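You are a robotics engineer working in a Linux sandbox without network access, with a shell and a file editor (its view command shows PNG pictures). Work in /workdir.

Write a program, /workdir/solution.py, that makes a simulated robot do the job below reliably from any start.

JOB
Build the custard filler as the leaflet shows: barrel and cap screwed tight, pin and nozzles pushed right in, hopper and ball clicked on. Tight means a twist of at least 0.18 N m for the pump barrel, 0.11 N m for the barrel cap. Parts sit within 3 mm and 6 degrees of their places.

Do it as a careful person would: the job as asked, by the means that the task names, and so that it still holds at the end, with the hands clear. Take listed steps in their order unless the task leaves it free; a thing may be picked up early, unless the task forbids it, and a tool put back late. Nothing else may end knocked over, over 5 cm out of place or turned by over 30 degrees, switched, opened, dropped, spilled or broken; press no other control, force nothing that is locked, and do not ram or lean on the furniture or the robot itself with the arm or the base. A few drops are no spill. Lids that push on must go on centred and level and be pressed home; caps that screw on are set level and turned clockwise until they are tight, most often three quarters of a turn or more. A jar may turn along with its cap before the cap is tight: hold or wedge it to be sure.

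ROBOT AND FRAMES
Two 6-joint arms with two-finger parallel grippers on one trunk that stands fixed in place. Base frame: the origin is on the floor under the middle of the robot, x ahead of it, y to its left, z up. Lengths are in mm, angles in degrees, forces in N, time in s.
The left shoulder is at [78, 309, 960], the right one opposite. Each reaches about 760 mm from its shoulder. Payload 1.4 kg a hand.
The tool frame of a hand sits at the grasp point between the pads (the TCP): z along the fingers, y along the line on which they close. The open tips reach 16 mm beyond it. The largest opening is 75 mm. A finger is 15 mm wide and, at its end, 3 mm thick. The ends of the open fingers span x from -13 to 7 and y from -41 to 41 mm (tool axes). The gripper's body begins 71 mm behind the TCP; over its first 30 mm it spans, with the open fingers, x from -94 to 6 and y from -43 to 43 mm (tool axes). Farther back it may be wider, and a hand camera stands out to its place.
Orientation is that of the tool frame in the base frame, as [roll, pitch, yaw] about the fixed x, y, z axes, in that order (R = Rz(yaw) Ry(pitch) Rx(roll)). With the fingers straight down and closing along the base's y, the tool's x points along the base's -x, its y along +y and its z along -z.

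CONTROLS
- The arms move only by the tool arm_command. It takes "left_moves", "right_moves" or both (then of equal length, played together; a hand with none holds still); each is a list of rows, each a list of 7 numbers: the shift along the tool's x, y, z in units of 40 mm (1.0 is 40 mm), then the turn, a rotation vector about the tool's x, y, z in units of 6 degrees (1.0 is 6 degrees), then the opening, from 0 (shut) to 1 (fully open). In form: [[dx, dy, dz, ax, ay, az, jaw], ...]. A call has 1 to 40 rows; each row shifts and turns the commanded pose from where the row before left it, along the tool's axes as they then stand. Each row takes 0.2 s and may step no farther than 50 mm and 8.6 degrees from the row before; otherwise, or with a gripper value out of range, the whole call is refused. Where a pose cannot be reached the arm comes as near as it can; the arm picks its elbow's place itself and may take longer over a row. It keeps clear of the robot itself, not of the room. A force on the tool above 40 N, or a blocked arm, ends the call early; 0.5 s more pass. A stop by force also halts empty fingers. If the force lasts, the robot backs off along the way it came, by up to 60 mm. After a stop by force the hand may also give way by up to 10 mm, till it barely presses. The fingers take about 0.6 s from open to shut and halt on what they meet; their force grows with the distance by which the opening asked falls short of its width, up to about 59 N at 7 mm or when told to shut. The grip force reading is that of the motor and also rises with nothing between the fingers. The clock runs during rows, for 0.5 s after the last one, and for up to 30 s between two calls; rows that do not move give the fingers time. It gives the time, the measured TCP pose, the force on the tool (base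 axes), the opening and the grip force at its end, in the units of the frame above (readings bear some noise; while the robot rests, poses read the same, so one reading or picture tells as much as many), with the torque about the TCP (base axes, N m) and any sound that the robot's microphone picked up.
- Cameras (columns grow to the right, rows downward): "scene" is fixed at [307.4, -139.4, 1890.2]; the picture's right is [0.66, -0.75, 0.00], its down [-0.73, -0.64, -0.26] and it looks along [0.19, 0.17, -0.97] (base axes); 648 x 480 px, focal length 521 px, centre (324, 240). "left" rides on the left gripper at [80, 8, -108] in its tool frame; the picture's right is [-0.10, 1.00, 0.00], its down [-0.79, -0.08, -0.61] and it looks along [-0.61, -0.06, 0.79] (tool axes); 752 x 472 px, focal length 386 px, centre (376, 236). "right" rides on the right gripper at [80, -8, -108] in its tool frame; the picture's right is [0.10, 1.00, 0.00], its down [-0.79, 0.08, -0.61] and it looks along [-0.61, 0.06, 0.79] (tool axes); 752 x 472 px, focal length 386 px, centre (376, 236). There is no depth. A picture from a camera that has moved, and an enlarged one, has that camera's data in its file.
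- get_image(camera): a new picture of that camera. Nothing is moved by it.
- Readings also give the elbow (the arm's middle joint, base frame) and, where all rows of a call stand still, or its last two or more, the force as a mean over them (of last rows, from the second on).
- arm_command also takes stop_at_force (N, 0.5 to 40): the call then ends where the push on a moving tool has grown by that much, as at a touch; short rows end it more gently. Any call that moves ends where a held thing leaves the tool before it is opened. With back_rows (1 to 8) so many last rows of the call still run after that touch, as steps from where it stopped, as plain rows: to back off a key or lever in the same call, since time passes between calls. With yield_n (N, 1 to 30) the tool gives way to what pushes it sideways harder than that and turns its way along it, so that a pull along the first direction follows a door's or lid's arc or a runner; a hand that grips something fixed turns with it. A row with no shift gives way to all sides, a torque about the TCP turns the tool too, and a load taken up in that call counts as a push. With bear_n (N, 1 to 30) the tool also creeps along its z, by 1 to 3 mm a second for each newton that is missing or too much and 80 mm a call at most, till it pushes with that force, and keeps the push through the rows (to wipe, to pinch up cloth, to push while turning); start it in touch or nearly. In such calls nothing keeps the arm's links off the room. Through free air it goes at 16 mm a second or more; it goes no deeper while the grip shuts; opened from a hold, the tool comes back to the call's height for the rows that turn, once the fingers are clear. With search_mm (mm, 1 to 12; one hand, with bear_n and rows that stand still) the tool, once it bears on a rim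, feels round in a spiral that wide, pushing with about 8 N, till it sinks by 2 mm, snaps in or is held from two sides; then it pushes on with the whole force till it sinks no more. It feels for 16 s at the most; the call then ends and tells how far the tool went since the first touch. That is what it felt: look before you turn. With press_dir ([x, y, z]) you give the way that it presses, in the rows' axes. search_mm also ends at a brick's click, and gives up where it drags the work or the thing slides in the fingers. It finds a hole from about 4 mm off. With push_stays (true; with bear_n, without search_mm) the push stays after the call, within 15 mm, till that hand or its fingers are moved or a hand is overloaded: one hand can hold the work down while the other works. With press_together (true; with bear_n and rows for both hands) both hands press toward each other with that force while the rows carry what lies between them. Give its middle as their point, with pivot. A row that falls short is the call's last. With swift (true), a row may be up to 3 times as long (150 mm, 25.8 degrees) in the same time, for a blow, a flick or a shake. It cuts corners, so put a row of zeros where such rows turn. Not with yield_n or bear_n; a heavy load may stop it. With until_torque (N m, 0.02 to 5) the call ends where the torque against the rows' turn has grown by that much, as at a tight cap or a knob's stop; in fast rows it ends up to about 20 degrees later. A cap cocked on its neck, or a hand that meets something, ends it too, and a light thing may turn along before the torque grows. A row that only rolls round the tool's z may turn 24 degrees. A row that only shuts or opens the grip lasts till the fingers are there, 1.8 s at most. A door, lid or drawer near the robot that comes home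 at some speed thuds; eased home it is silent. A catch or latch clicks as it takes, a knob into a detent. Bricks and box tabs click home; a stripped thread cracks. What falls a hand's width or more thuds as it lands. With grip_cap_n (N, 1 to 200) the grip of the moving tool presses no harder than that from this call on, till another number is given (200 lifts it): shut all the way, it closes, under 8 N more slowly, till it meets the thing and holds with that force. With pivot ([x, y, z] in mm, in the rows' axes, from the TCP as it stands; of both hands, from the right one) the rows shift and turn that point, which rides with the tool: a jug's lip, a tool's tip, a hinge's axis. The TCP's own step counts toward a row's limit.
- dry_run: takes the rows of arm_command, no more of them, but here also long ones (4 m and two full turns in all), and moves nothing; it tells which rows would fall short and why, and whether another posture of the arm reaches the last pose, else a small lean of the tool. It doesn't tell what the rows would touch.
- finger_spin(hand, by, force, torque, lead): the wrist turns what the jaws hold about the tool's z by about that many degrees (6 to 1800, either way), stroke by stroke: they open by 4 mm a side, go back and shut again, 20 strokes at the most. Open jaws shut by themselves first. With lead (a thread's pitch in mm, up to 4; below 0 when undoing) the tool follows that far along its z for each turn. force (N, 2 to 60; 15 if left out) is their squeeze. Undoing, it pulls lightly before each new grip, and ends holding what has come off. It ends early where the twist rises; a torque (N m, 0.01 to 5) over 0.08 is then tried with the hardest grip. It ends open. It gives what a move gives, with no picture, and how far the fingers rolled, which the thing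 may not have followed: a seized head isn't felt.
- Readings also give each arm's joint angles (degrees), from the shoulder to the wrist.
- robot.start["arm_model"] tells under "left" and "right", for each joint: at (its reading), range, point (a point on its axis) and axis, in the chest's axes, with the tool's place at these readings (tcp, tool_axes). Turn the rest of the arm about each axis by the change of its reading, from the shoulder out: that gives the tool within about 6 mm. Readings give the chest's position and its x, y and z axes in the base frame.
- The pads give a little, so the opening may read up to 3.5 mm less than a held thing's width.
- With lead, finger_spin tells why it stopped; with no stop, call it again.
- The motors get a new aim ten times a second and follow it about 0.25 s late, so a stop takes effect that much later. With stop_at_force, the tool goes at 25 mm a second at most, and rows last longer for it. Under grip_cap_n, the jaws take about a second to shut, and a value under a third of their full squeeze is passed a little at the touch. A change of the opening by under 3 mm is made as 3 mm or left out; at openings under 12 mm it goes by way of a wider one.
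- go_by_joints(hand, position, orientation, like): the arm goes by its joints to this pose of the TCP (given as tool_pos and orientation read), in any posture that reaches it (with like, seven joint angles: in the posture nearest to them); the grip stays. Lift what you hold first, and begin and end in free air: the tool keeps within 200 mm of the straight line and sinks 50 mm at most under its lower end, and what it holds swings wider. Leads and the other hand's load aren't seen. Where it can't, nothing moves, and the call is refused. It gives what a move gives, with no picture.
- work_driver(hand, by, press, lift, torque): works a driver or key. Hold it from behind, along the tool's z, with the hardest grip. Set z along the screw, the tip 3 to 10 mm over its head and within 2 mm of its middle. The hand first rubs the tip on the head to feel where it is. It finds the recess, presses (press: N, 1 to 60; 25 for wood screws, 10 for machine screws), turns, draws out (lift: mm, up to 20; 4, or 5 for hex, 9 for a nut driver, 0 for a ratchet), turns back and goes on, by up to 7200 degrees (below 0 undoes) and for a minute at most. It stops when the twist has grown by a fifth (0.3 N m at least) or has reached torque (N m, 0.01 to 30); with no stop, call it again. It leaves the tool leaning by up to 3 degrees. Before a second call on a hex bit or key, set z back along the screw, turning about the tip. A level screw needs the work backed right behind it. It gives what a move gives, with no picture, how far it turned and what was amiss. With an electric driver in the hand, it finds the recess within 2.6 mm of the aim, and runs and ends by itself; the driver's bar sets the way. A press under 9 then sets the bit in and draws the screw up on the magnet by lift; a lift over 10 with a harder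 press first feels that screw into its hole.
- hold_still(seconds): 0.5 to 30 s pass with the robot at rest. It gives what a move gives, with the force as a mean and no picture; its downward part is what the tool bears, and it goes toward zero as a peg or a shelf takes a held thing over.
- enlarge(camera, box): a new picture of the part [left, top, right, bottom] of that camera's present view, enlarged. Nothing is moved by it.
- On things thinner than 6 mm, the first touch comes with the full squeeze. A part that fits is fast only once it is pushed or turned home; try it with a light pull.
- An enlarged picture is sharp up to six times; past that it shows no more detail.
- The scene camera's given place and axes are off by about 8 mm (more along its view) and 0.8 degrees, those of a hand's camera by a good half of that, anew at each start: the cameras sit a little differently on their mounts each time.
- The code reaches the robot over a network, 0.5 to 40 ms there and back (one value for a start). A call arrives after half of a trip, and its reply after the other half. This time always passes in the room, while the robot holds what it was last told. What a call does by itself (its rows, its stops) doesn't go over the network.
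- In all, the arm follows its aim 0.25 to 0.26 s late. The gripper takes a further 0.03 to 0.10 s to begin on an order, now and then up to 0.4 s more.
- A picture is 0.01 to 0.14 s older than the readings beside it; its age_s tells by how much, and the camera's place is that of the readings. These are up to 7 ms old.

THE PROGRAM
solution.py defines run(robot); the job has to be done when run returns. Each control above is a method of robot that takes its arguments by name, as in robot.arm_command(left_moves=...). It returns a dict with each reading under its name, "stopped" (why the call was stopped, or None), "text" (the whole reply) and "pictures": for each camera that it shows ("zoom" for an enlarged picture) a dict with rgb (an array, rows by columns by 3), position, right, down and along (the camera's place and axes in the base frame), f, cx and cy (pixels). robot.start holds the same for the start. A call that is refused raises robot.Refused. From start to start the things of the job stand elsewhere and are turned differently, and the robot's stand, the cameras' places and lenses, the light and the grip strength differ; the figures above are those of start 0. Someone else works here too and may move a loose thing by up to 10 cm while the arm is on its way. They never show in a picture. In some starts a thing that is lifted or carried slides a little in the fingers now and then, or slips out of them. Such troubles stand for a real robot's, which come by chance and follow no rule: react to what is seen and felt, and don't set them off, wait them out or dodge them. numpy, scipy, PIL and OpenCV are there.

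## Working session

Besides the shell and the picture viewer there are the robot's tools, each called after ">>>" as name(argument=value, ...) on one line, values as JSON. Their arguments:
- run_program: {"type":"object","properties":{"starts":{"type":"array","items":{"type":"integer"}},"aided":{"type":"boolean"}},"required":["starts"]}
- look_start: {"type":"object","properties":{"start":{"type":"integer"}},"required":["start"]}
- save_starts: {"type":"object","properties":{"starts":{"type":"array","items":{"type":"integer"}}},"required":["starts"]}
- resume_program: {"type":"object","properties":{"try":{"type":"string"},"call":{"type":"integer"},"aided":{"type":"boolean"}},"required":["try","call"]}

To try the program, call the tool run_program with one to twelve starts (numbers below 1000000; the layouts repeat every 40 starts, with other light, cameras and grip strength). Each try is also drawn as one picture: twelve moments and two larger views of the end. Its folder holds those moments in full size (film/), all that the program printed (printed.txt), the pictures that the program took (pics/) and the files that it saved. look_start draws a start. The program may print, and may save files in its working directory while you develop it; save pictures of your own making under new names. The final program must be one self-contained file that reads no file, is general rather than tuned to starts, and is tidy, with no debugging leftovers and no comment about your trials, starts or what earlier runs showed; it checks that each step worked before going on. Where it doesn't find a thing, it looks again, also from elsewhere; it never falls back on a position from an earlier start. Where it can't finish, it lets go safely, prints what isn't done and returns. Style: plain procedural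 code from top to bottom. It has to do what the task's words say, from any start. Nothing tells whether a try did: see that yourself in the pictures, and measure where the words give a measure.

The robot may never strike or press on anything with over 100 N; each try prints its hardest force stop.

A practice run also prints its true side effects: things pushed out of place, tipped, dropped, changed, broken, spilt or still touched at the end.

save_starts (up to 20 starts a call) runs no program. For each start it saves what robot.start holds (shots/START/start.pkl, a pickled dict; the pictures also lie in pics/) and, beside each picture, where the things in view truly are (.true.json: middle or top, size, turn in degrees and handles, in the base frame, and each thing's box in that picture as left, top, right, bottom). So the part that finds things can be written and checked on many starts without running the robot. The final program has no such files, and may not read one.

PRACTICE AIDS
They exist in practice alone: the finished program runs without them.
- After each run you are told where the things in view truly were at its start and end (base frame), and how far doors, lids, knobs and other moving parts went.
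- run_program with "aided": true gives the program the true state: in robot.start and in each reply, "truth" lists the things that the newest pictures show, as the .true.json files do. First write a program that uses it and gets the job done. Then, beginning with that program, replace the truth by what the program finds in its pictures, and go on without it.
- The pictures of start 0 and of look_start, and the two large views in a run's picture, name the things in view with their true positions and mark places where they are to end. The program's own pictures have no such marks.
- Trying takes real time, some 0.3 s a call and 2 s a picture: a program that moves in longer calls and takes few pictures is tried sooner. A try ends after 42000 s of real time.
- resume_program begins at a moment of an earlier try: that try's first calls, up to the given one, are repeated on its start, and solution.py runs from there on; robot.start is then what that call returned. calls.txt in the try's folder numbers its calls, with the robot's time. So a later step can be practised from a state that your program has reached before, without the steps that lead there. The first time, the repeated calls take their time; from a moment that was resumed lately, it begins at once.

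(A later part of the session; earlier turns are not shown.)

```bash
cd /workdir/dev; cat src/c_vision.py src/d_arm.py | tail -c +29501; cat src/e_looking.py
```

```text
# ---------------------------------------------------------------- looking

BODY_MIDDLE = np.array([0, -20, 60.0])
BODY_INSIDE = filling(BODY, -99, 0, 100)
BOARD = box(-455, 475, -185, 140, -100, 0)


def camera_pose(picture):
    return pose(np.array([picture['right'], picture['down'], picture['along']]).T, picture['position'])


def snap(camera, points=None):
    """A picture from a camera, or an enlarged one that takes in the given points."""
    if camera in arms and not arms[camera].get('rested'):
        note(controls.hold_still(seconds=0.5))
        arms[camera]['rested'] = True
    if points is None:
        picture = controls.get_image(camera=camera)['pictures'][camera]
    else:
        whole = {**world['cameras'][camera], 'pose': eye_of(camera)}
        size = np.array([whole['cx'], whole['cy']])
        pixels = project(whole, points)
        half = size * np.clip((np.ptp(pixels, axis=0) / 2 / size).max(), 0.3, 0.95)
        middle = np.clip((pixels.min(0) + pixels.max(0)) / 2, half, 2 * size - half)
        window = [int(round(edge)) for edge in (*(middle - half), *(middle + half))]
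        picture = controls.enlarge(camera=camera, box=window)['pictures']['zoom']
    picture = dict(picture, pose=eye_of(camera), hand=[])
    if camera in arms:
        picture['hand'] = placed(hand_shape(arms[camera]['gap']), tool_of(camera))
    return picture


def eye_of(camera):
    return tool_of(camera) @ arms[camera]['mount'] if camera in arms else camera_pose(world['cameras'][camera])


def corners(middle, radius):
    return middle + radius * np.vstack([np.eye(3), -np.eye(3)])


def viewpoint(hand, target, away, tilt, swing=0, roll=0):
    """A free pose from which the hand's camera sees a point past the fingers, from about that far and at about that tilt."""
    heading = heading_of(target[:2] - [60, 300 * SIDE[hand]]) + swing
    for more, less in sorted(itertools.product((0, 40, 80, -40, 130, -80, 190, 260, -120), (0, 15, 30, 45)),
                             key=lambda change: max(change[0], -2 * change[0]) + 7 * change[1]):
        eye = shift(target) @ pointing(heading, tilt - less) @ turn(Z, roll) @ shift((away + more) * np.array([0.45, 0, -0.89]))
        tool = eye @ shift(-arms[hand]['mount'][:3, 3])
        joints = joints_for(hand, tool)
        if (room_in_joints(joints) > 8 and clearance(hand, [joints], 75, things())[0] > 35
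                and not hidden(STAND, target[None], eye[:3, 3], -20)[0]):
            return tool
    return None


def find_body():
    """Seeks the body all over the scene camera's picture, by its edges."""
    picture = snap('scene')
    places = np.array([[x, y, 750.0] for x in range(150, 800, 9) for y in range(-650, 650, 9)])
    places = places[in_view(picture, places, [])]
    tiles, candidates = np.unique(places[:, :2] // 330, axis=0, return_inverse=True)[1], []
    for tile in (places[tiles == k] for k in range(tiles.max() + 1)):
        for yaw in range(0, 360, 8):
            at = shift(tile.mean(0)) @ turn(Z, yaw)
            points, _, normals = visible_edges(picture, placed(BODY[:6], at), [], 9)
            if len(points) > 40:
                pixels = project(picture, tile[:, None] + (points - at[:3, 3]))
                scores = edge_score(picture, pixels, normals, 2) / len(points)
                candidates.append((scores.max(), shift(tile[scores.argmax()]) @ turn(Z, yaw)))
    fits = [fit([picture], BODY, at, at, [6, 6, 12, 0.5, 0.5, 3])
            for _, at in sorted(candidates, key=lambda candidate: -candidate[0])[:10]]
    at = max(fits, key=lambda result: result[1])[0]
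    close = snap('scene', corners(carried(at, BODY_MIDDLE), 170))
    at, quality = fit([close], BODY, at, at, [4, 4, 12, 0.6, 0.6, 1.5])
    return shift(at[:3, 3]) @ turn(Z, heading_of(at[:, 0])), quality


def calibrate_camera(hand, pictures):
    """Finds where the camera sits on the hand, from the open fingers in its pictures."""
    arm = arms[hand]
    lines = [(np.array(edge[k:k + 2]) + [0, arm['gap'] / 2, 0]) * [1, side, 1]
             for side in (1, -1) for edge in FINGER_EDGES for k in range(len(edge) - 1)]
    shape = [dict(frame=np.eye(4), lines=lines, middle=np.zeros(3), radius=0, opaque=False)]
    pictures = [dict(picture, pose=arm['mount'], hand=[]) for picture in pictures]
    error, quality = fit(pictures, shape, np.eye(4), arm['mount'], [4, 4, 4, 0.4, 0.4, 0.4])
    if quality > 0.35:
        arm['mount'] = inverse(error) @ arm['mount']


def calibrate_joints(views, first_guess):
    """Finds the offsets of the joint readings and the body's pose that explain the hand cameras' views of it."""
    def misfit(numbers):
        body, errors = first_guess @ shift(numbers[12:15]) @ turn(Z, numbers[15]), []
        for hand, joints, seen in views:
            eye = links(hand, joints + numbers[:12].reshape(2, 6)[list(SIDE).index(hand)])[-1] @ arms[hand]['mount']
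            errors.extend(untwist(inverse(body @ shift(BODY_MIDDLE)) @ eye @ seen @ shift(BODY_MIDDLE)) * [1, 1, 1, 5, 5, 5])
        return np.r_[errors, numbers / ([1.5] * 12 + [15, 15, 15, 1.5])]

    numbers = least_squares(misfit, np.zeros(16), loss='soft_l1', f_scale=2).x
    arms['left']['offsets'], arms['right']['offsets'] = numbers[:6], numbers[6:12]
    world['body'] = world['board'] = first_guess @ shift(numbers[12:15]) @ turn(Z, numbers[15])


def nearer_hand(point):
    return min(SIDE, key=lambda hand: length(point[:2] - [60, 300 * SIDE[hand]]))


def mind_unseen():
    """Keeps the arms as high over the board as the tallest part whose place is not known."""
    height = max(np.ptp(kind(name)['edges'][:, 2]) for name in SEATS if name not in {**world['loose'], **world['fitted']})
    world['unseen'] = placed([box(-500, 520, -200, 150, 0, height + 5)], world['board'])


def look_at(target, *view):
    """A list with an enlarged picture of a point from the nearer hand, or an empty one if that has no such view."""
    hand = nearer_hand(target)
    tool = viewpoint(hand, target, *view)
    if tool is None or arms[hand]['held']:
        return []
    if arms[hand]['jaw'] < 75:
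        open_jaw(hand, 75)
    travel(hand, tool)
    return [dict(snap(hand, corners(target, 75)), wood=wood_colour(snap(hand)))]


def calibrate(hand, views, first_guess):
    """Looks at the body and the board from several sides, to correct the hand's camera and joint readings."""
    pictures, known = [], 0
    for x, *view in ((0, 400, 15), (0, 270, 45, 0, -20), (0, 290, 35, 30), (0, 290, 35, -30, 15), (0, 380, 45),
                     (0, 450, 55, 0, 20), (0, 450, 40, -20), (-220, 380, 10), (-370, 340, 20, 15), (-340, 340, 20, -20),
                     (220, 380, 10), (370, 340, 20, -15), (340, 340, 20, 20)):
        target = carried(world['body'], BODY_MIDDLE if x == 0 else [x, 10, 20])
        tool = viewpoint(hand, target, *view) if (known < 4 if x == 0 else nearer_hand(target) == hand) else None
        if tool is None:
            continue
        travel(hand, tool)
        settle(hand, tool)
        pictures.append(dict(snap(hand), joints=arms[hand]['joints']))
        if in_view(pictures[-1], carried(world['body'], BODY_INSIDE), []).mean() < 0.4:
            continue
        seen, middle = world['body'], world['body'] @ shift(BODY_MIDDLE)
        for spread in ([6, 6, 6, 1, 1, 1] if known else [16, 16, 16, 2.5, 2.5, 2.5], [3, 3, 3, 0.7, 0.7, 0.7]):
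            seen, quality = fit(pictures[-1:], BODY, seen, middle, spread)
        if quality > 0.45:
            known += 1
            views.append((hand, arms[hand]['joints'], inverse(pictures[-1]['pose']) @ seen))
            calibrate_joints(views, first_guess)
    if not views:
        raise Trouble('the %s camera does not find the body' % hand)
    calibrate_camera(hand, pictures)
    calibrate_joints(views, first_guess)
    return pictures


def wood_colour(picture):
    wood = carried(world['board'], np.mgrid[-440:450:12, -170:120:12, 0:1].reshape(3, -1).T)
    wood = wood[in_view(picture, wood, things() + STAND)]
    return np.median(colours(picture, wood), 0) if len(wood) >= 10 else None


def likeness(picture, part):
    """A copy of the picture whose colours tell how much each pixel has the colour of a part."""
    colours(picture, Z)
    off = (picture['colours'] - picture['wood'] - part['colour']) / (0.3 * np.abs(part['colour']) + [0.07, 0.05, 0.45])
    return dict(picture, colours=np.exp(-0.5 * (off ** 2).sum(2)))


def contrast(like, part, at, places=np.zeros(3)):
    """How much more a part's colour shows inside its outline than around it, with its pose shifted to each place."""
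    return sum(sign * colours(like, places[..., None, :] + carried(at, part[key])).mean(-1)
               for sign, key in ((1, 'inside'), (-1, 'around')))


def peg_shows(pictures, at):
    """How well the handle's peg and hole are found. Only they tell which way round it lies."""
    bar, *rest = kind('handle')['shape']
    return fit(pictures, rest, at, at, [0.7] * 3 + [0] * 3, placed([bar], at))[1]


def confirm(views, name, at, slope):
    """Fits a loose part in the views that show it best. Gives its pose, and how well its edges and colour agree."""
    part, others, worths = kind(name), things([name]) + STAND, []
    shares = [in_view(picture, carried(at, part['skin']), others).mean() for picture, _ in views]
    order = np.argsort([length(picture['pose'][:3, 3] - at[:3, 3]) for picture, _ in views])
    for picture, like in [views[k] for k in order if shares[k] > max(0.4, max(shares) - 0.15 - slope)][:3]:
        wide = 4 + 0.15 * length(part['skin'] - part['middle']).max() * (not worths)
        spread = [wide, wide, 1.5 + slope / 4, slope, slope, 0 if part['axis'] is Z and at[2, 2] > 0.9 else wide / 2 + slope]
        frame, sides, results = shift(carried(at, part['middle'])) @ turn(Z, heading_of(at[:, 0])), [0], []
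        if name == 'handle':  # its long edges are all alike, so it is tried from side to side
            sides, spread = (0, -7, 7, -14, 14)[:3 if worths else 5], [wide, 2, 1.5 + slope / 4, slope, slope / 3, 1 + slope / 2]
        for side in sides:
            found, worth = fit([picture], part['shape'], shift(side * frame[:3, 1]) @ at, frame, spread, others)
            worth += 0.4 * (peg_shows([picture], found) - 0.3) if name == 'handle' else 0
            results.append((worth + 0.5 * contrast(like, part, found), found))
        worth, found = max(results, key=lambda result: result[0])
        at, worths = found if worth > max(worths, default=0) else at, sorted(worths + [worth])[-2:]
    apart = distance(others, carried(at, part['skin'])).min() > -1 - slope / 2
    return at, apart * (sum(worths) + 0.1) / (len(worths) + 0.25)


def views_of(pictures, name):
    return [(picture, likeness(picture, kind(name))) for picture in pictures if picture['wood'] is not None]


def search(pictures, name, fallen):
    """Seeks a part in pictures. Gives a pose, and how well it fits.

    A part that stands on the board as it was laid out is sought by its colour. One that may have fallen is sought in
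    every lie, on the table and on the body too, and by its edges as well.
    """
    part, others, views = kind(name), things([name]) + STAND, views_of(pictures, name)
    step = 90 if not fallen else 6 if name == 'handle' else 15
    facings = np.array([world['board'] @ turn(Z, yaw) @ lie for lie in part['lies'][:None if fallen else 1]
                        for yaw in range(0, 360, 360 if part['axis'] is Z and lie[2, 2] > 0.9 else step)])
    middles = facings[:, :3] @ [*part['middle'], 1]
    facings = shift(-middles * [1, 1, 0] - world['board'][2, 3] * Z) @ facings
    places = np.mgrid[-560:580:4, -290:200:4, 0:1].reshape(3, -1).T
    inland = -distance([BOARD], places - 50 * Z)
    places = carried(world['board'], places - np.outer(12 * (inland < 0), Z))[(inland > 15) | fallen]
    for level, rise in ((6, 11.6), (30, 50)):  # on the body's plate and block
        places[distance(placed(BODY[:2], world['body']), places + level * Z) < 0, 2] += rise * fallen
    up = (middles[:, 2].min() - world['board'][2, 3]) * Z
    places = places[distance(others, places + up) > (2 if fallen else 8)]
    scores, counts = np.zeros((len(facings), len(places))), np.full(len(places), 0.3)
    for picture, like in views:
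        seen = in_view(picture, places + up, others)
        counts += seen
        if not fallen:
            seen &= colours(dict(like, colours=cv2.dilate(like['colours'], np.ones((25, 25)))), places + up) > 0.4
        for facing, row in zip(facings, scores if seen.any() else ()):
            row[seen] += contrast(like, part, facing, places[seen])
            if fallen:
                centre = np.median(places[seen], 0)
                points, _, normals = visible_edges(dict(picture, hand=[]), placed(part['shape'], shift(centre) @ facing), [], 12)
                pixels = project(picture, places[seen, None] + (points - centre))
                row[seen] += 1.5 * edge_score(picture, pixels, normals, 6) / (len(points) + 5)
    results = []
    for k in peaks(places, scores.max(0) / counts, 20, 3 if fallen else 6):
        near = np.flatnonzero(length(places - places[k]) < 13)
        for way in peaks(facings[:, :3, :3].reshape(-1, 9), scores[:, near].max(1), 0.6, 4 if fallen else 2):
            at = shift(places[near[(scores[way] / counts)[near].argmax()]]) @ facings[way]
            results.append(confirm(views, name, at, 8 * fallen))
    return max(results, key=lambda result: max(result[1], 0.5), default=(None, 0))  # of poor fits, the likeliest place


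def find_again(name, near):
    """Seeks a part in close pictures of spot after spot, the nearest first. Two views have to agree on it."""
    world['loose'].pop(name, None)
    mind_unseen()
    spots = carried(world['board'], np.mgrid[-495:530:113, -230:131:90, 10:11].reshape(3, -1).T)
    spots = np.vstack([[*near[:2], spots[0, 2]], spots])
    ways, best = ((250, 15, 0), (250, 35, 25), (250, 35, -25)), (None, 0.5)
    for count, (spot, k) in enumerate(sorted(itertools.product(spots, range(3)),
                                             key=lambda look: length(look[0] - spots[0]) + 140 * look[1])[:70]):
        pictures = look_at(spot, *ways[k])
        at, worth = search(pictures, name, True)
        if worth > best[1]:
            middle = carried(at, kind(name)['middle'])
            more = next(filter(None, (look_at(middle, *way) for way in (ways[k - 1], ways[k - 2], (300, 22, 12), (300, 22, -12)))), [])
            results = [confirm(views_of(pictures + more, name), name, guess, 8) for guess in (at, search(more, name, True)[0])
                       if guess is not None and length(carried(guess, kind(name)['middle']) - middle) < 25]
            best = max([best] + [(at, worth * (1 if more else 0.85)) for at, worth in results], key=lambda result: result[1])
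            log('  candidate', name, count, round(worth, 2), [round(result[1], 2) for result in results])  #dev
        if best[1] > max(0.59 if kind(name)['opaque'] else 0.51, 0.66 - 0.015 * count):
            break
    world['unseen'] = []
    if best[0] is None:
        raise Trouble('the %s is not to be found' % name)
    world['loose'][name] = best[0]


def get_ready():
    """Finds the body, calibrates both arms on it, and finds the parts."""
    world.update(cameras=controls.start['pictures'], loose={}, fitted={}, unseen=[], cradles=[], snaps=0, clicked=set())
    for hand in SIDE:
        arms[hand] = dict(offsets=np.zeros(6), lag=np.array([FRICTION_LAG] * 2), jaw=75, held=None, home=True, stays=[])
    note(controls.start)
    for hand, arm in arms.items():
        arm['mount'] = inverse(tool_of(hand)) @ camera_pose(world['cameras'][hand])
    for swing in (0, -50, 45):
        for hand in SIDE:
            set_aim(hand, HOME + [swing, 0, 0, 0, 0, 0])
        at, quality = find_body()
        if quality > 0.42:
            break
    else:
        raise Trouble('the filler body is not to be seen')
    for hand in SIDE if swing else ():
        set_aim(hand, HOME)
    world.update(body=at, board=at, body_in_scene=at, body_lost=False)
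    mind_unseen()
    views = []
    pictures = {hand: calibrate(hand, views, at) for hand in SIDE}
    for hand, arm in arms.items():
        for picture in pictures[hand]:
            tool = links(hand, picture['joints'] + arm['offsets'])[-1]
            picture.update(pose=tool @ arm['mount'], hand=placed(hand_shape(75), tool))
            picture['wood'] = wood_colour(picture)
    doubtful = {}
    for name in sorted(SEATS, key=lambda name: list(KIT).index(name.split()[0])):  # the plainest first
        found, worth = search(pictures['left'] + pictures['right'], name, False)
        (world['loose'] if worth > 0.63 else doubtful)[name] = world['board'] if found is None else found
    for name, guess in doubtful.items():
        find_again(name, carried(guess, kind(name)['middle']))
    world['cradles'] = things(['body'] + [name for name in SEATS if not kind(name)['rest']])
    world['unseen'] = []
```

```bash
cd /workdir/dev; cat src/f_planning.py src/h_job.py
```

```text
# ---------------------------------------------------------------- choosing grasps

FINGERTIP, FINGER_CORNER = np.array([1, 0, 15.0]), np.array([7, 0, 15.5])

# The leaflet's order, and each part's seat in the body's frame.
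SEATS = {'ring 1': (INLET, 0, 61.5), 'ring 2': (PUMP, 0, 61.5), 'cone 1': (INLET, 0, 70), 'cone 2': (PUMP, 0, 70),
         'barrel': (PUMP, 0, 69.5), 'spring': (PUMP, 0, 82), 'piston': (PUMP, 0, 112), 'cap': (PUMP, 0, 135),
         'collar': (PUMP, 0, 153), 'handle': (0, 0, 194), 'pin': (0, -15.7, 194), 'ball': (118.2, 0, 202),
         'tray': (60, -92, 12), 'nozzle 1': (35, -56, 43.6), 'nozzle 2': (85, -56, 43.6),
         'hopper': (INLET, 0, 69.5), 'lid': (INLET, 0, 171)}

# pinches: where the lowest corner of the fingers may take the part. headings: which way they may point in its frame.
# steepest: how far they may tilt. width: across the pinch. squeeze: the grip's force.
# entry: how far from its seat the part comes to the mouth. lean: how it leans there. step: how far aside it tries
# if it sticks there. bite: how far past the mouth it counts as inside. play: how far off its line it may then seem.
# drop: how far from its seat it is let go. mate: the part that it goes into or onto.
# fit: whether it is loose, pushed in or pressed till it snaps. tight: the twist that it is screwed to.
HANDLING = {
    'ring': dict(pinches=[(x, 0, 6.5) for x in (-21, 21)], width=6, squeeze=12, entry=20.5, lean=8, bite=1.8, drop=15),
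    'cone': dict(pinches=[(0, 0, 14)], width=12, squeeze=20, entry=12, drop=1),
    'barrel': dict(pinches=[(0, 0, 50)], width=44, squeeze=20, entry=12.5, drop=6, tight=0.18),
    'spring': dict(pinches=[(0, 0, 17)], width=32, squeeze=10, entry=63, bite=8, play=8, step=2.8, drop=49,
                   mate='barrel'),
    'piston': dict(pinches=[(0, 0, 52)], width=12, squeeze=25, entry=33, play=5, step=2, drop=2, mate='barrel'),
    'cap': dict(pinches=[(0, 0, 3)], width=55.5, squeeze=25, entry=36, play=13, drop=6, mate='piston', tight=0.11),
    'collar': dict(pinches=[(0, 0, 3)], width=26, squeeze=25, entry=32, play=13, drop=3, mate='piston'),
    'handle': dict(pinches=[(118.3, 0, 9.5)], headings=(70, 90, 110, 250, 270, 290), width=8, squeeze=60, entry=20,
                   lean=10, play=12, drop=0),
    'pin': dict(pinches=[(0, 2.2, -4.5)], steepest=34, width=17.5, squeeze=60, entry=42, drop=14, fit='push'),
    'ball': dict(pinches=[(0, 0, 4)], width=32, squeeze=60, entry=16, bite=2.5, play=6, drop=0.5, mate='handle',
                 fit='snap'),
    'tray': dict(pinches=[(x, 0, 7) for x in (-48.7, 48.7)], headings=(90, 270), width=2.4, squeeze=30, entry=5,
                 lean=7, play=5, drop=1),
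    'nozzle': dict(pinches=[(0, -9, -7)], width=19.8, squeeze=60, entry=23, lean=8, bite=0.2, play=2.6, drop=0, fit='push'),
    'hopper': dict(pinches=[(x, 0, 86) for x in (-50.7, 50.7)], steepest=66, width=3.4, squeeze=40, entry=12.5, drop=1.5),
    # The hopper only clicks on under a push along its middle, which it gets through the lid's knob.
    'lid': dict(pinches=[(0, 0, 15)], width=23, squeeze=30, entry=8, play=5, drop=1, mate='hopper', fit='snap'),
}


# The handle has play in its fork, the ball moves it, and the tray has play in its frame: how well they are centred.
TOLERANCES = dict(handle=(1.6, 3, 2), ball=(9, 1.2, 2.5), tray=(1.4, 1.4, 2))

# For parts that lie awkwardly: where the middle of the pads may take them, and how far they may lean when set upright.
RESCUES = dict(hopper=([(x, 0, 99) for x in (-50.7, 50.7)], 10), handle=([(118.3, 0, 16)], 30), collar=([(0, 0, 7)], 45),
               cone=([(0, 0, 18)], 30), pin=([(0, -7, 0)], 0), nozzle=([(0, -8, 0)], 0), piston=([(0, 0, 50)], 30),
               spring=([(0, 0, 18)], 33), barrel=([(0, 0, 52)], 20))


def grasp_at(pinch, heading, tilt, upright):
    """The tool's pose for a pinch. The more the fingers are tilted, the deeper they take an upright part."""
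    tool = pointing(heading, tilt) @ shift(-FINGERTIP - upright * np.clip((tilt - 10) / 5, 0, 6) * X)
    return shift(pinch - Z * carried(tool, FINGER[0])[:, 2].min()) @ tool


for key, part in KIT.items():
    part.update(headings=(90,), steepest=54, lean=0, bite=4, play=3.5, step=1.2, mate=None, fit='loose', tight=0)
    part.update(HANDLING[key], way=Y if part['axis'] is Y else -Z)
    ways = list(itertools.product(part['pinches'], part['headings'], range(-2, part['steepest'] + 1, 4)))
    part['grasps'] = np.array([grasp_at(*way, part['axis'] is not Y) for way in ways])
    part['slant'] = np.array([abs(tilt - 20) / 150 for _, _, tilt in ways])
    # Steep fingers lie along the hopper's round rim as a chord. They only serve to fetch it from far off.
    part['steep'] = np.array([max(0, tilt - 34) * (key == 'hopper') for _, _, tilt in ways])
    part['grasps'] = shift(np.outer(part['steep'], [0, 0.6, 0.25])) @ part['grasps']
    if part['axis'] is Y:
        part['turns'] = turn(Y, np.arange(-60, 61, 5))
    else:
        part['turns'] = turn(Z, np.arange(0, 360, 6 if part['axis'] is Z else 180 if key == 'tray' else 360))
    if key in ('spring', 'collar', 'barrel'):  # both ends are alike
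        flip = shift((part['edges'][:, 2].min() + part['edges'][:, 2].max()) * Z) @ turn(X, 180)
        part['turns'] = np.vstack([part['turns'], part['turns'] @ flip])
    if key in RESCUES:
        pads, most = RESCUES[key]
        tilts = range(-40, 41, 10) if key == 'hopper' else range(-130, 131, 10)
        ways = list(itertools.product(pads, (90,) if part['axis'] is Z else (90, 270), tilts))
        part['rescues'] = np.array([shift(pad) @ pointing(*way) @ shift([-1, 0, -11]) for pad, *way in ways])
        leans = turn(part['rescues'][:, :3, 1] * np.array([[np.clip(tilt - np.clip(tilt, -10, 30), -most, most)]
                                                           for _, _, tilt in ways]))
        part['leans'] = np.array([inverse(part['foot']) @ grounded(part, lean) for lean in leans])


def ease(hand, tools, gap, shape):
    """How well the arm can pass through each row of tool poses: above 0 if it can, and about 1 if with ease."""
    joints = joints_for(hand, tools)
    room = np.minimum((room_in_joints(joints) - 2) / 18, (joints[..., 2] - 22) / 45).min(-1)  # a bent elbow is steadier
    free, possible = np.full(room.shape, -1.0), (room > 0) & (tools[..., 0, 2, 2] < -0.25)
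    if possible.any():
        gaps = clearance(hand, joints[possible].reshape(-1, 6), gap, shape, touch=True)
        free[possible] = (gaps.reshape(possible.sum(), -1).min(1) - 2) / 12
    return np.minimum(room, free).clip(None, 1) + 0.03 * (room + free).clip(None, 5) * (np.minimum(room, free) > 0)


def pushing_hand():
    """The hand on the pump's side. It pushes the pin and the nozzles in, and leaves the free plate to the other."""
    return max(SIDE, key=lambda hand: SIDE[hand] * world['body'][1, 0])


def reach(name, at, seated=False, grasps=None):
    """For each hand and grasp: the ease of holding a part at a pose, and that pose with the part turned for it."""
    part = kind(name)
    steps = np.outer([part['drop'], part['entry'] + 10], -at[:3, :3] @ part['way']) if seated else np.outer([0, 45], Z)
    poses, shape = at @ part['turns'], things([name])
    tools = shift(steps) @ (poses @ (part['grasps'] if grasps is None else grasps)[:, None])[:, :, None]
    eases = np.array([ease(hand, tools, min(75, part['width'] + (8 if seated else 18)), shape) for hand in SIDE])
    if seated:
        eases[:, part['steep'] > 0] = -1
        eases[[part['fit'] == 'push' and hand != pushing_hand() for hand in SIDE]] = -1
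    level = 1 - np.abs(tools[:, :, 0, 2, 1]) * (0.4 if seated else 0.8)
    eases = np.where(eases > 0, eases * level, -1)
    return eases.max(-1), poses[eases.argmax(-1)]


def best_grasp(name, source, target):
    """Of two reaches: the least ease, the hand, the tool's pose in the part's frame, and the part's two poses."""
    least = np.minimum(source[0], target[0])
    worth = np.where(least > 0, least + 0.2 * (source[0] + target[0]) - kind(name)['slant'] - kind(name)['steep'] / 15, -9)
    k = np.unravel_index(worth.argmax(), worth.shape)
    return least[k], list(SIDE)[k[0]], kind(name)['grasps'][k[1]], source[1][k], target[1][k]


def free_places(name, lies=(), yaws=(-20, 0, 20)):
    """Poses on the board where a part could be set down, upright or lying in one of the given ways."""
    part, taken = kind(name), placed(things([name]) + world['cradles'], inverse(world['board']))

    def room(poses):
        skins = np.array([carried(at, part['skin']) for at in poses])
        return np.minimum(distance(taken, skins) - 15, -distance([BOARD], skins * [1, 1, 0] - 50 * Z)).min(1)

    spots = np.mgrid[-440:460:20, -160:130:20, 0:1].reshape(3, -1).T
    spots = spots[peaks(spots, room(shift(spots) @ part['foot']), 60, 20)]
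    poses = np.array([shift(spot) @ turn(Z, yaw) @ lie for spot in spots for lie in (part['foot'], *lies)
                      for yaw in ((0,) if part['axis'] is Z and lie[2, 2] > 0.9 else yaws)]).reshape(-1, 4, 4)
    return world['board'] @ poses[room(poses) > -5] if len(poses) else poses


def plan_rescue(name, target):
    """For a part that lies awkwardly: chooses the first of up to three moves after which a grasp takes it to its seat."""
    part = kind(name)
    source = reach(name, world['loose'][name], grasps=part['rescues'])
    for places in (free_places(name), free_places(name, [lie for lie in part['lies'] if lie[2, 2] < 0.9], range(0, 360, 30))):
        upright = places[:, 2, 2] > 0.9
        leans = np.where(upright[:, None, None, None], part['leans'], np.eye(4))
        takes = np.array([reach(name, place, grasps=part['rescues'])[0] for place in places])
        leaves = [reach(name, place, grasps=lean @ part['rescues']) for place, lean in zip(places, leans)]
        eases = np.array([leave[0] for leave in leaves]) * (1 - 0.5 * length(leans[:, None, :, :2, 2]))
        onward = np.array([best_grasp(name, reach(name, place), target)[0] if good else -1
                           for place, good in zip(places, upright)])
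        for _ in range(3):
            worth = np.minimum(np.minimum(source[0], eases), onward[:, None, None]) + 0.02 * (source[0] + eases)
            place, *k = np.unravel_index(worth.argmax(), worth.shape)
            if worth.max() > 0.12:
                log('  rescue', name, _, worth.max().round(2), k, pretty(inverse(world['board']) @ places[place]))  #dev
                return (list(SIDE)[k[0]], part['rescues'][k[1]], source[1][k[0], k[1]], inverse(leans[place, k[1]]),
                        leaves[place][1][k[0], k[1]])
            onward = np.minimum(np.minimum(takes[:, None], eases).max((2, 3)), onward).max(1)
    return None


def plan(name, goal):
    """Chooses how to take a part to its seat or, where no one grasp does that well, to a free place on the way.

    Gives the hand, the grasp, the part's pose for it, a change of the part's frame that makes it fit where it is to go,
    and the free place or None. Gives None if the part is out of reach.
    """
    source, target = reach(name, world['loose'][name]), reach(name, goal, True)
    least, *choice, end = best_grasp(name, source, target)
    best = 3 * least, *choice, inverse(end) @ goal, None
    for place in free_places(name) if least < 0.25 and source[0].max() > 0 else ():
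        between = reach(name, place)
        first, *choice, end = best_grasp(name, source, between)
        second = best_grasp(name, between, target)[0]
        worth = min(first, second) + 0.2 * second - length(place[:3, 3] - world['loose'][name][:3, 3]) / 2000
        best = max(best, (worth if min(first, second) > 0 else -1, *choice, np.eye(4), end), key=lambda result: result[0])
    log('  grasp', name, best[1], 'tilt', round(np.degrees(np.arccos(-best[2][2, 2]))), round(best[0], 2), best[-1] is None) if best[0] > 0 else 0  #dev
    return best[1:] if best[0] > 0 else plan_rescue(name, target) if 'rescues' in kind(name) else None


def front_ease(body):
    """With the body at a pose: the ease of fitting the hardest of the parts that go in from the front."""
    kept, names, eases = dict(world), list(SEATS), []
    for name in (name for name in names if kind(name)['way'] is Y):
        world.update(body=body, loose={}, fitted={before: shift(SEATS[before]) for before in names[:names.index(name)]})
        eases.append(reach(name, body @ shift(SEATS[name]), True)[0].max())
    world.update(kept)
    return min(eases)


def plan_strokes(name):
    """Chooses the hand and the grasp that can turn a fitted part farthest. Gives the tool's poses in the part's frame."""
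    post = placed([box(-24, 21, -25, 25, 61, 215)], world['body'])  # with a margin, since the body turns if it is brushed
    part, shape, best = kind(name), things([name]) + post, (0, None, [])
    holds = turn(Z, np.arange(354, -1, -6)) @ part['grasps'][:, None]
    for hand in SIDE:
        tools = (world['body'] @ shift(SEATS[name]) @ holds)[:, :, None]
        for row, eases in zip(holds, ease(hand, tools, part['width'] + 10, shape)):
            first = eases.argmin()
            for good, run in itertools.groupby(np.roll(np.arange(len(row)), -first), lambda k: eases[k] > 0.3):
                run = list(run)
                best = max(best, (good * eases[run].clip(0, 0.7).sum(), hand, row[run]), key=lambda result: result[0])
    if len(best[2]) < 4:
        raise Trouble('there is no room to turn the %s' % name)
    return best[1:]


def plan_touch(hand, spots, costs):
    """Chooses one of some spots in the body's frame, and the tool's pose there in which the shut fingers touch it."""
    ways = list(itertools.product(range(len(spots)), range(-60, 241, 20), (0, 15, 30, 42)))
    tools = np.array([shift(spots[k]) @ pointing(*way) @ shift(-FINGER_CORNER) for k, *way in ways])
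    eases, overhead = (ease(hand, shift(np.outer(heights, Z)) @ world['body'] @ tools[:, None], 0, things())
                       for heights in ([0, 30], [70, 110]))
    if eases.max() <= 0:
        raise Trouble('there is no room for the %s hand on the body' % hand)
    worths = eases + 0.3 * overhead.clip(-1, 1) - [costs[k] + tilt / 300 for k, _, tilt in ways]
    return tools[np.argmax(np.where(eases > 0, worths, -9))]


VERBOSE = True; log = print  #dev
# ---------------------------------------------------------------- the job

def make_room():
    """Draws the body a little aside, by its post, where the robot's own stand is too close to its front."""
    if front_ease(world['body']) > 0.3:
        return
    middle, edges = world['board'] @ shift(-45 * Y), outline(BODY[:2], 500 * Z, 10)[0]
    goals = [shift(32 * turn(Z, heading)[:3, 0]) @ middle @ turn(Z, yaw) @ inverse(middle) @ world['board']
             for heading in (-40, 0, 40) for yaw in (-18, 0, 18)]
    goal = max(goals, key=lambda at: min(front_ease(at), distance(things(['body']), carried(at, edges)).min() / 25))
    hand = nearer_hand(goal[:3, 3])
    tools = np.array([grasp_at((0, 0, 182), heading, tilt, True) for heading in (0, 180) for tilt in (6, 18, 30)])
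    tool = tools[ease(hand, np.array([world['body'], goal]) @ tools[:, None], 52, things(['body'])).argmax()]
    open_jaw(hand, 52)
    come_near(hand, 'handle', shift(40 * Z) @ tool)
    look(hand, 'handle')
    glide(hand, world['body'] @ tool, 40)
    shut_jaw(hand, 60)
    glide(hand, shift(20 * Z) @ tool_of(hand), 20)
    glide(hand, shift(20 * Z) @ goal @ tool, 20)
    lag = untwist(inverse(goal) @ tool_of(hand) @ inverse(tool))
    glide(hand, shift(20 * Z) @ goal @ twist(-0.5 * lag * [1, 1, 0, 0, 0, 1]) @ tool, 20)
    relax(hand)
    world['body'] = goal @ twist(untwist(inverse(goal) @ tool_of(hand) @ inverse(tool)) * [1, 1, 0, 0, 0, 1])
    log('room', lag.round(1), pretty(inverse(goal) @ world['body'])); truth()  #dev
    open_jaw(hand, 52)
    glide(hand, shift(40 * Z) @ tool_of(hand))
    look(hand, 'handle', 6)
    log('room', pretty(inverse(goal) @ world['body'])); truth()  #dev


def ease_off():
    """Takes all strain off, and frees the hands that hold no part. Tells whether a hand has lost its part."""
    lost = False
    for hand in sorted(SIDE, key=lambda hand: not arms[hand]['held']):
        arm, name = arms[hand], arms[hand]['held']
        if arm['home']:
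            continue
        relax(hand)
        set_aim(hand, resting(hand))
        if name in world['fitted']:
            let_go(hand, way_of(name))
        elif name and not holding(hand):
            lost, world['loose'][name] = True, held_pose(hand)
            let_go(hand)
        elif not name or not entered(hand, name):
            glide(hand, shift(30 * Z) @ tool_of(hand))
    for hand in SIDE:
        if arms[OTHER[hand]]['stays']:
            travel(hand, HOME)
            arms[OTHER[hand]]['stays'] = []
    return lost


def find_body_again():
    """Seeks the body with the scene camera, in case it has been moved."""
    for hand in SIDE:
        travel(hand, HOME)
    at, quality = find_body()
    moved = at @ inverse(world['body_in_scene']) @ world['board']
    if quality > 0.42 and length(moved[:2, 3] - world['body'][:2, 3]) > 10:
        world['body'] = shift((moved[:3, 3] - world['board'][:3, 3]) * [1, 1, 0] + world['board'][:3, 3]) @ pose(moved[:3, :3], 0 * Z)
    world['body_lost'] = False


def recover(name, tries):
    """Gets ready for another try at a part. After two tries with one grasp, the part is set down to be taken anew."""
    lost = ease_off()
    hand = next((hand for hand in SIDE if arms[hand]['held']), None)
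    stuck = hand and kind(name)['fit'] == 'push' and entered(hand, name)
    if hand and not stuck:
        pressed = name == 'lid' and name not in world['clicked'] and entered(hand, name)
        if entered(hand, name):
            glide(hand, shift((kind(name)['entry'] + 15 - short_of(hand, name)) * Z) @ tool_of(hand), 40)
        if pressed or tries % 2 == 0:
            put_aside(hand)
        if pressed:  # a hopper that has gone down without its click has to be lifted before it can click
            world['loose']['hopper'] = world['body'] @ world['fitted'].pop('hopper')
            world['done'].remove('hopper')
    if world['body_lost'] and not stuck:
        find_body_again()
    if lost:
        if length(world['loose'][name][:2, 3] - carried(world['body'], SEATS[name])[:2]) < 25:
            world['fitted'][name] = inverse(world['body']) @ world['loose'].pop(name)
        else:
            find_again(name, carried(world['loose'][name], kind(name)['middle']))


def build():
    """Fits the parts in the leaflet's order, with a few more tries for each where something goes wrong."""
    tries, name, troubled = dict.fromkeys(SEATS, 0), None, False
    while len(world['done']) < len(SEATS):
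        try:
            if troubled:
                recover(name, tries[name])
            name, troubled = next(name for name in SEATS if name not in world['done']), False
            if not world['fitted'] and not tries[name]:
                make_room()
            if name not in world['fitted']:
                put_in(name)
            else:
                check_seat(nearer_hand(carried(world['body'], SEATS[name])), name, False)
            if kind(name)['tight']:
                save('set ' + name)  #dev
                screw(name)
            world['done'].append(name)
            truth(name); save(name)  #dev
        except (Trouble, ValueError, controls.Refused) as trouble:
            log('TROUBLE', trouble, __import__('traceback').format_exc() if isinstance(trouble, ValueError) else ''); save('trouble')  #dev
            tries[name], troubled = tries[name] + 1, True
            if tries[name] == 6:
                raise Trouble(trouble)


def stand_back():
    """Sets down what the hands hold and takes them home."""
    ease_off()
    for hand, arm in arms.items():
        if arm['held'] and entered(hand, arm['held']):
            let_go(hand, way_of(arm['held']))
        elif arm['held']:
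            put_aside(hand)
    for hand, arm in arms.items():
        if not arm['home']:
            travel(hand, HOME)


def run(robot):
    global controls
    controls = robot
    world.clear()
    world['done'] = []
    try:
        try:
            get_ready()
            build()
        finally:
            stand_back()
    except (Trouble, robot.Refused) as trouble:
        print('Stopped: %s.' % trouble)
    missing = [name for name in SEATS if name not in world['done']]
    print('Not done: %s.' % ', '.join(missing) if missing else 'The custard filler is built.')
```

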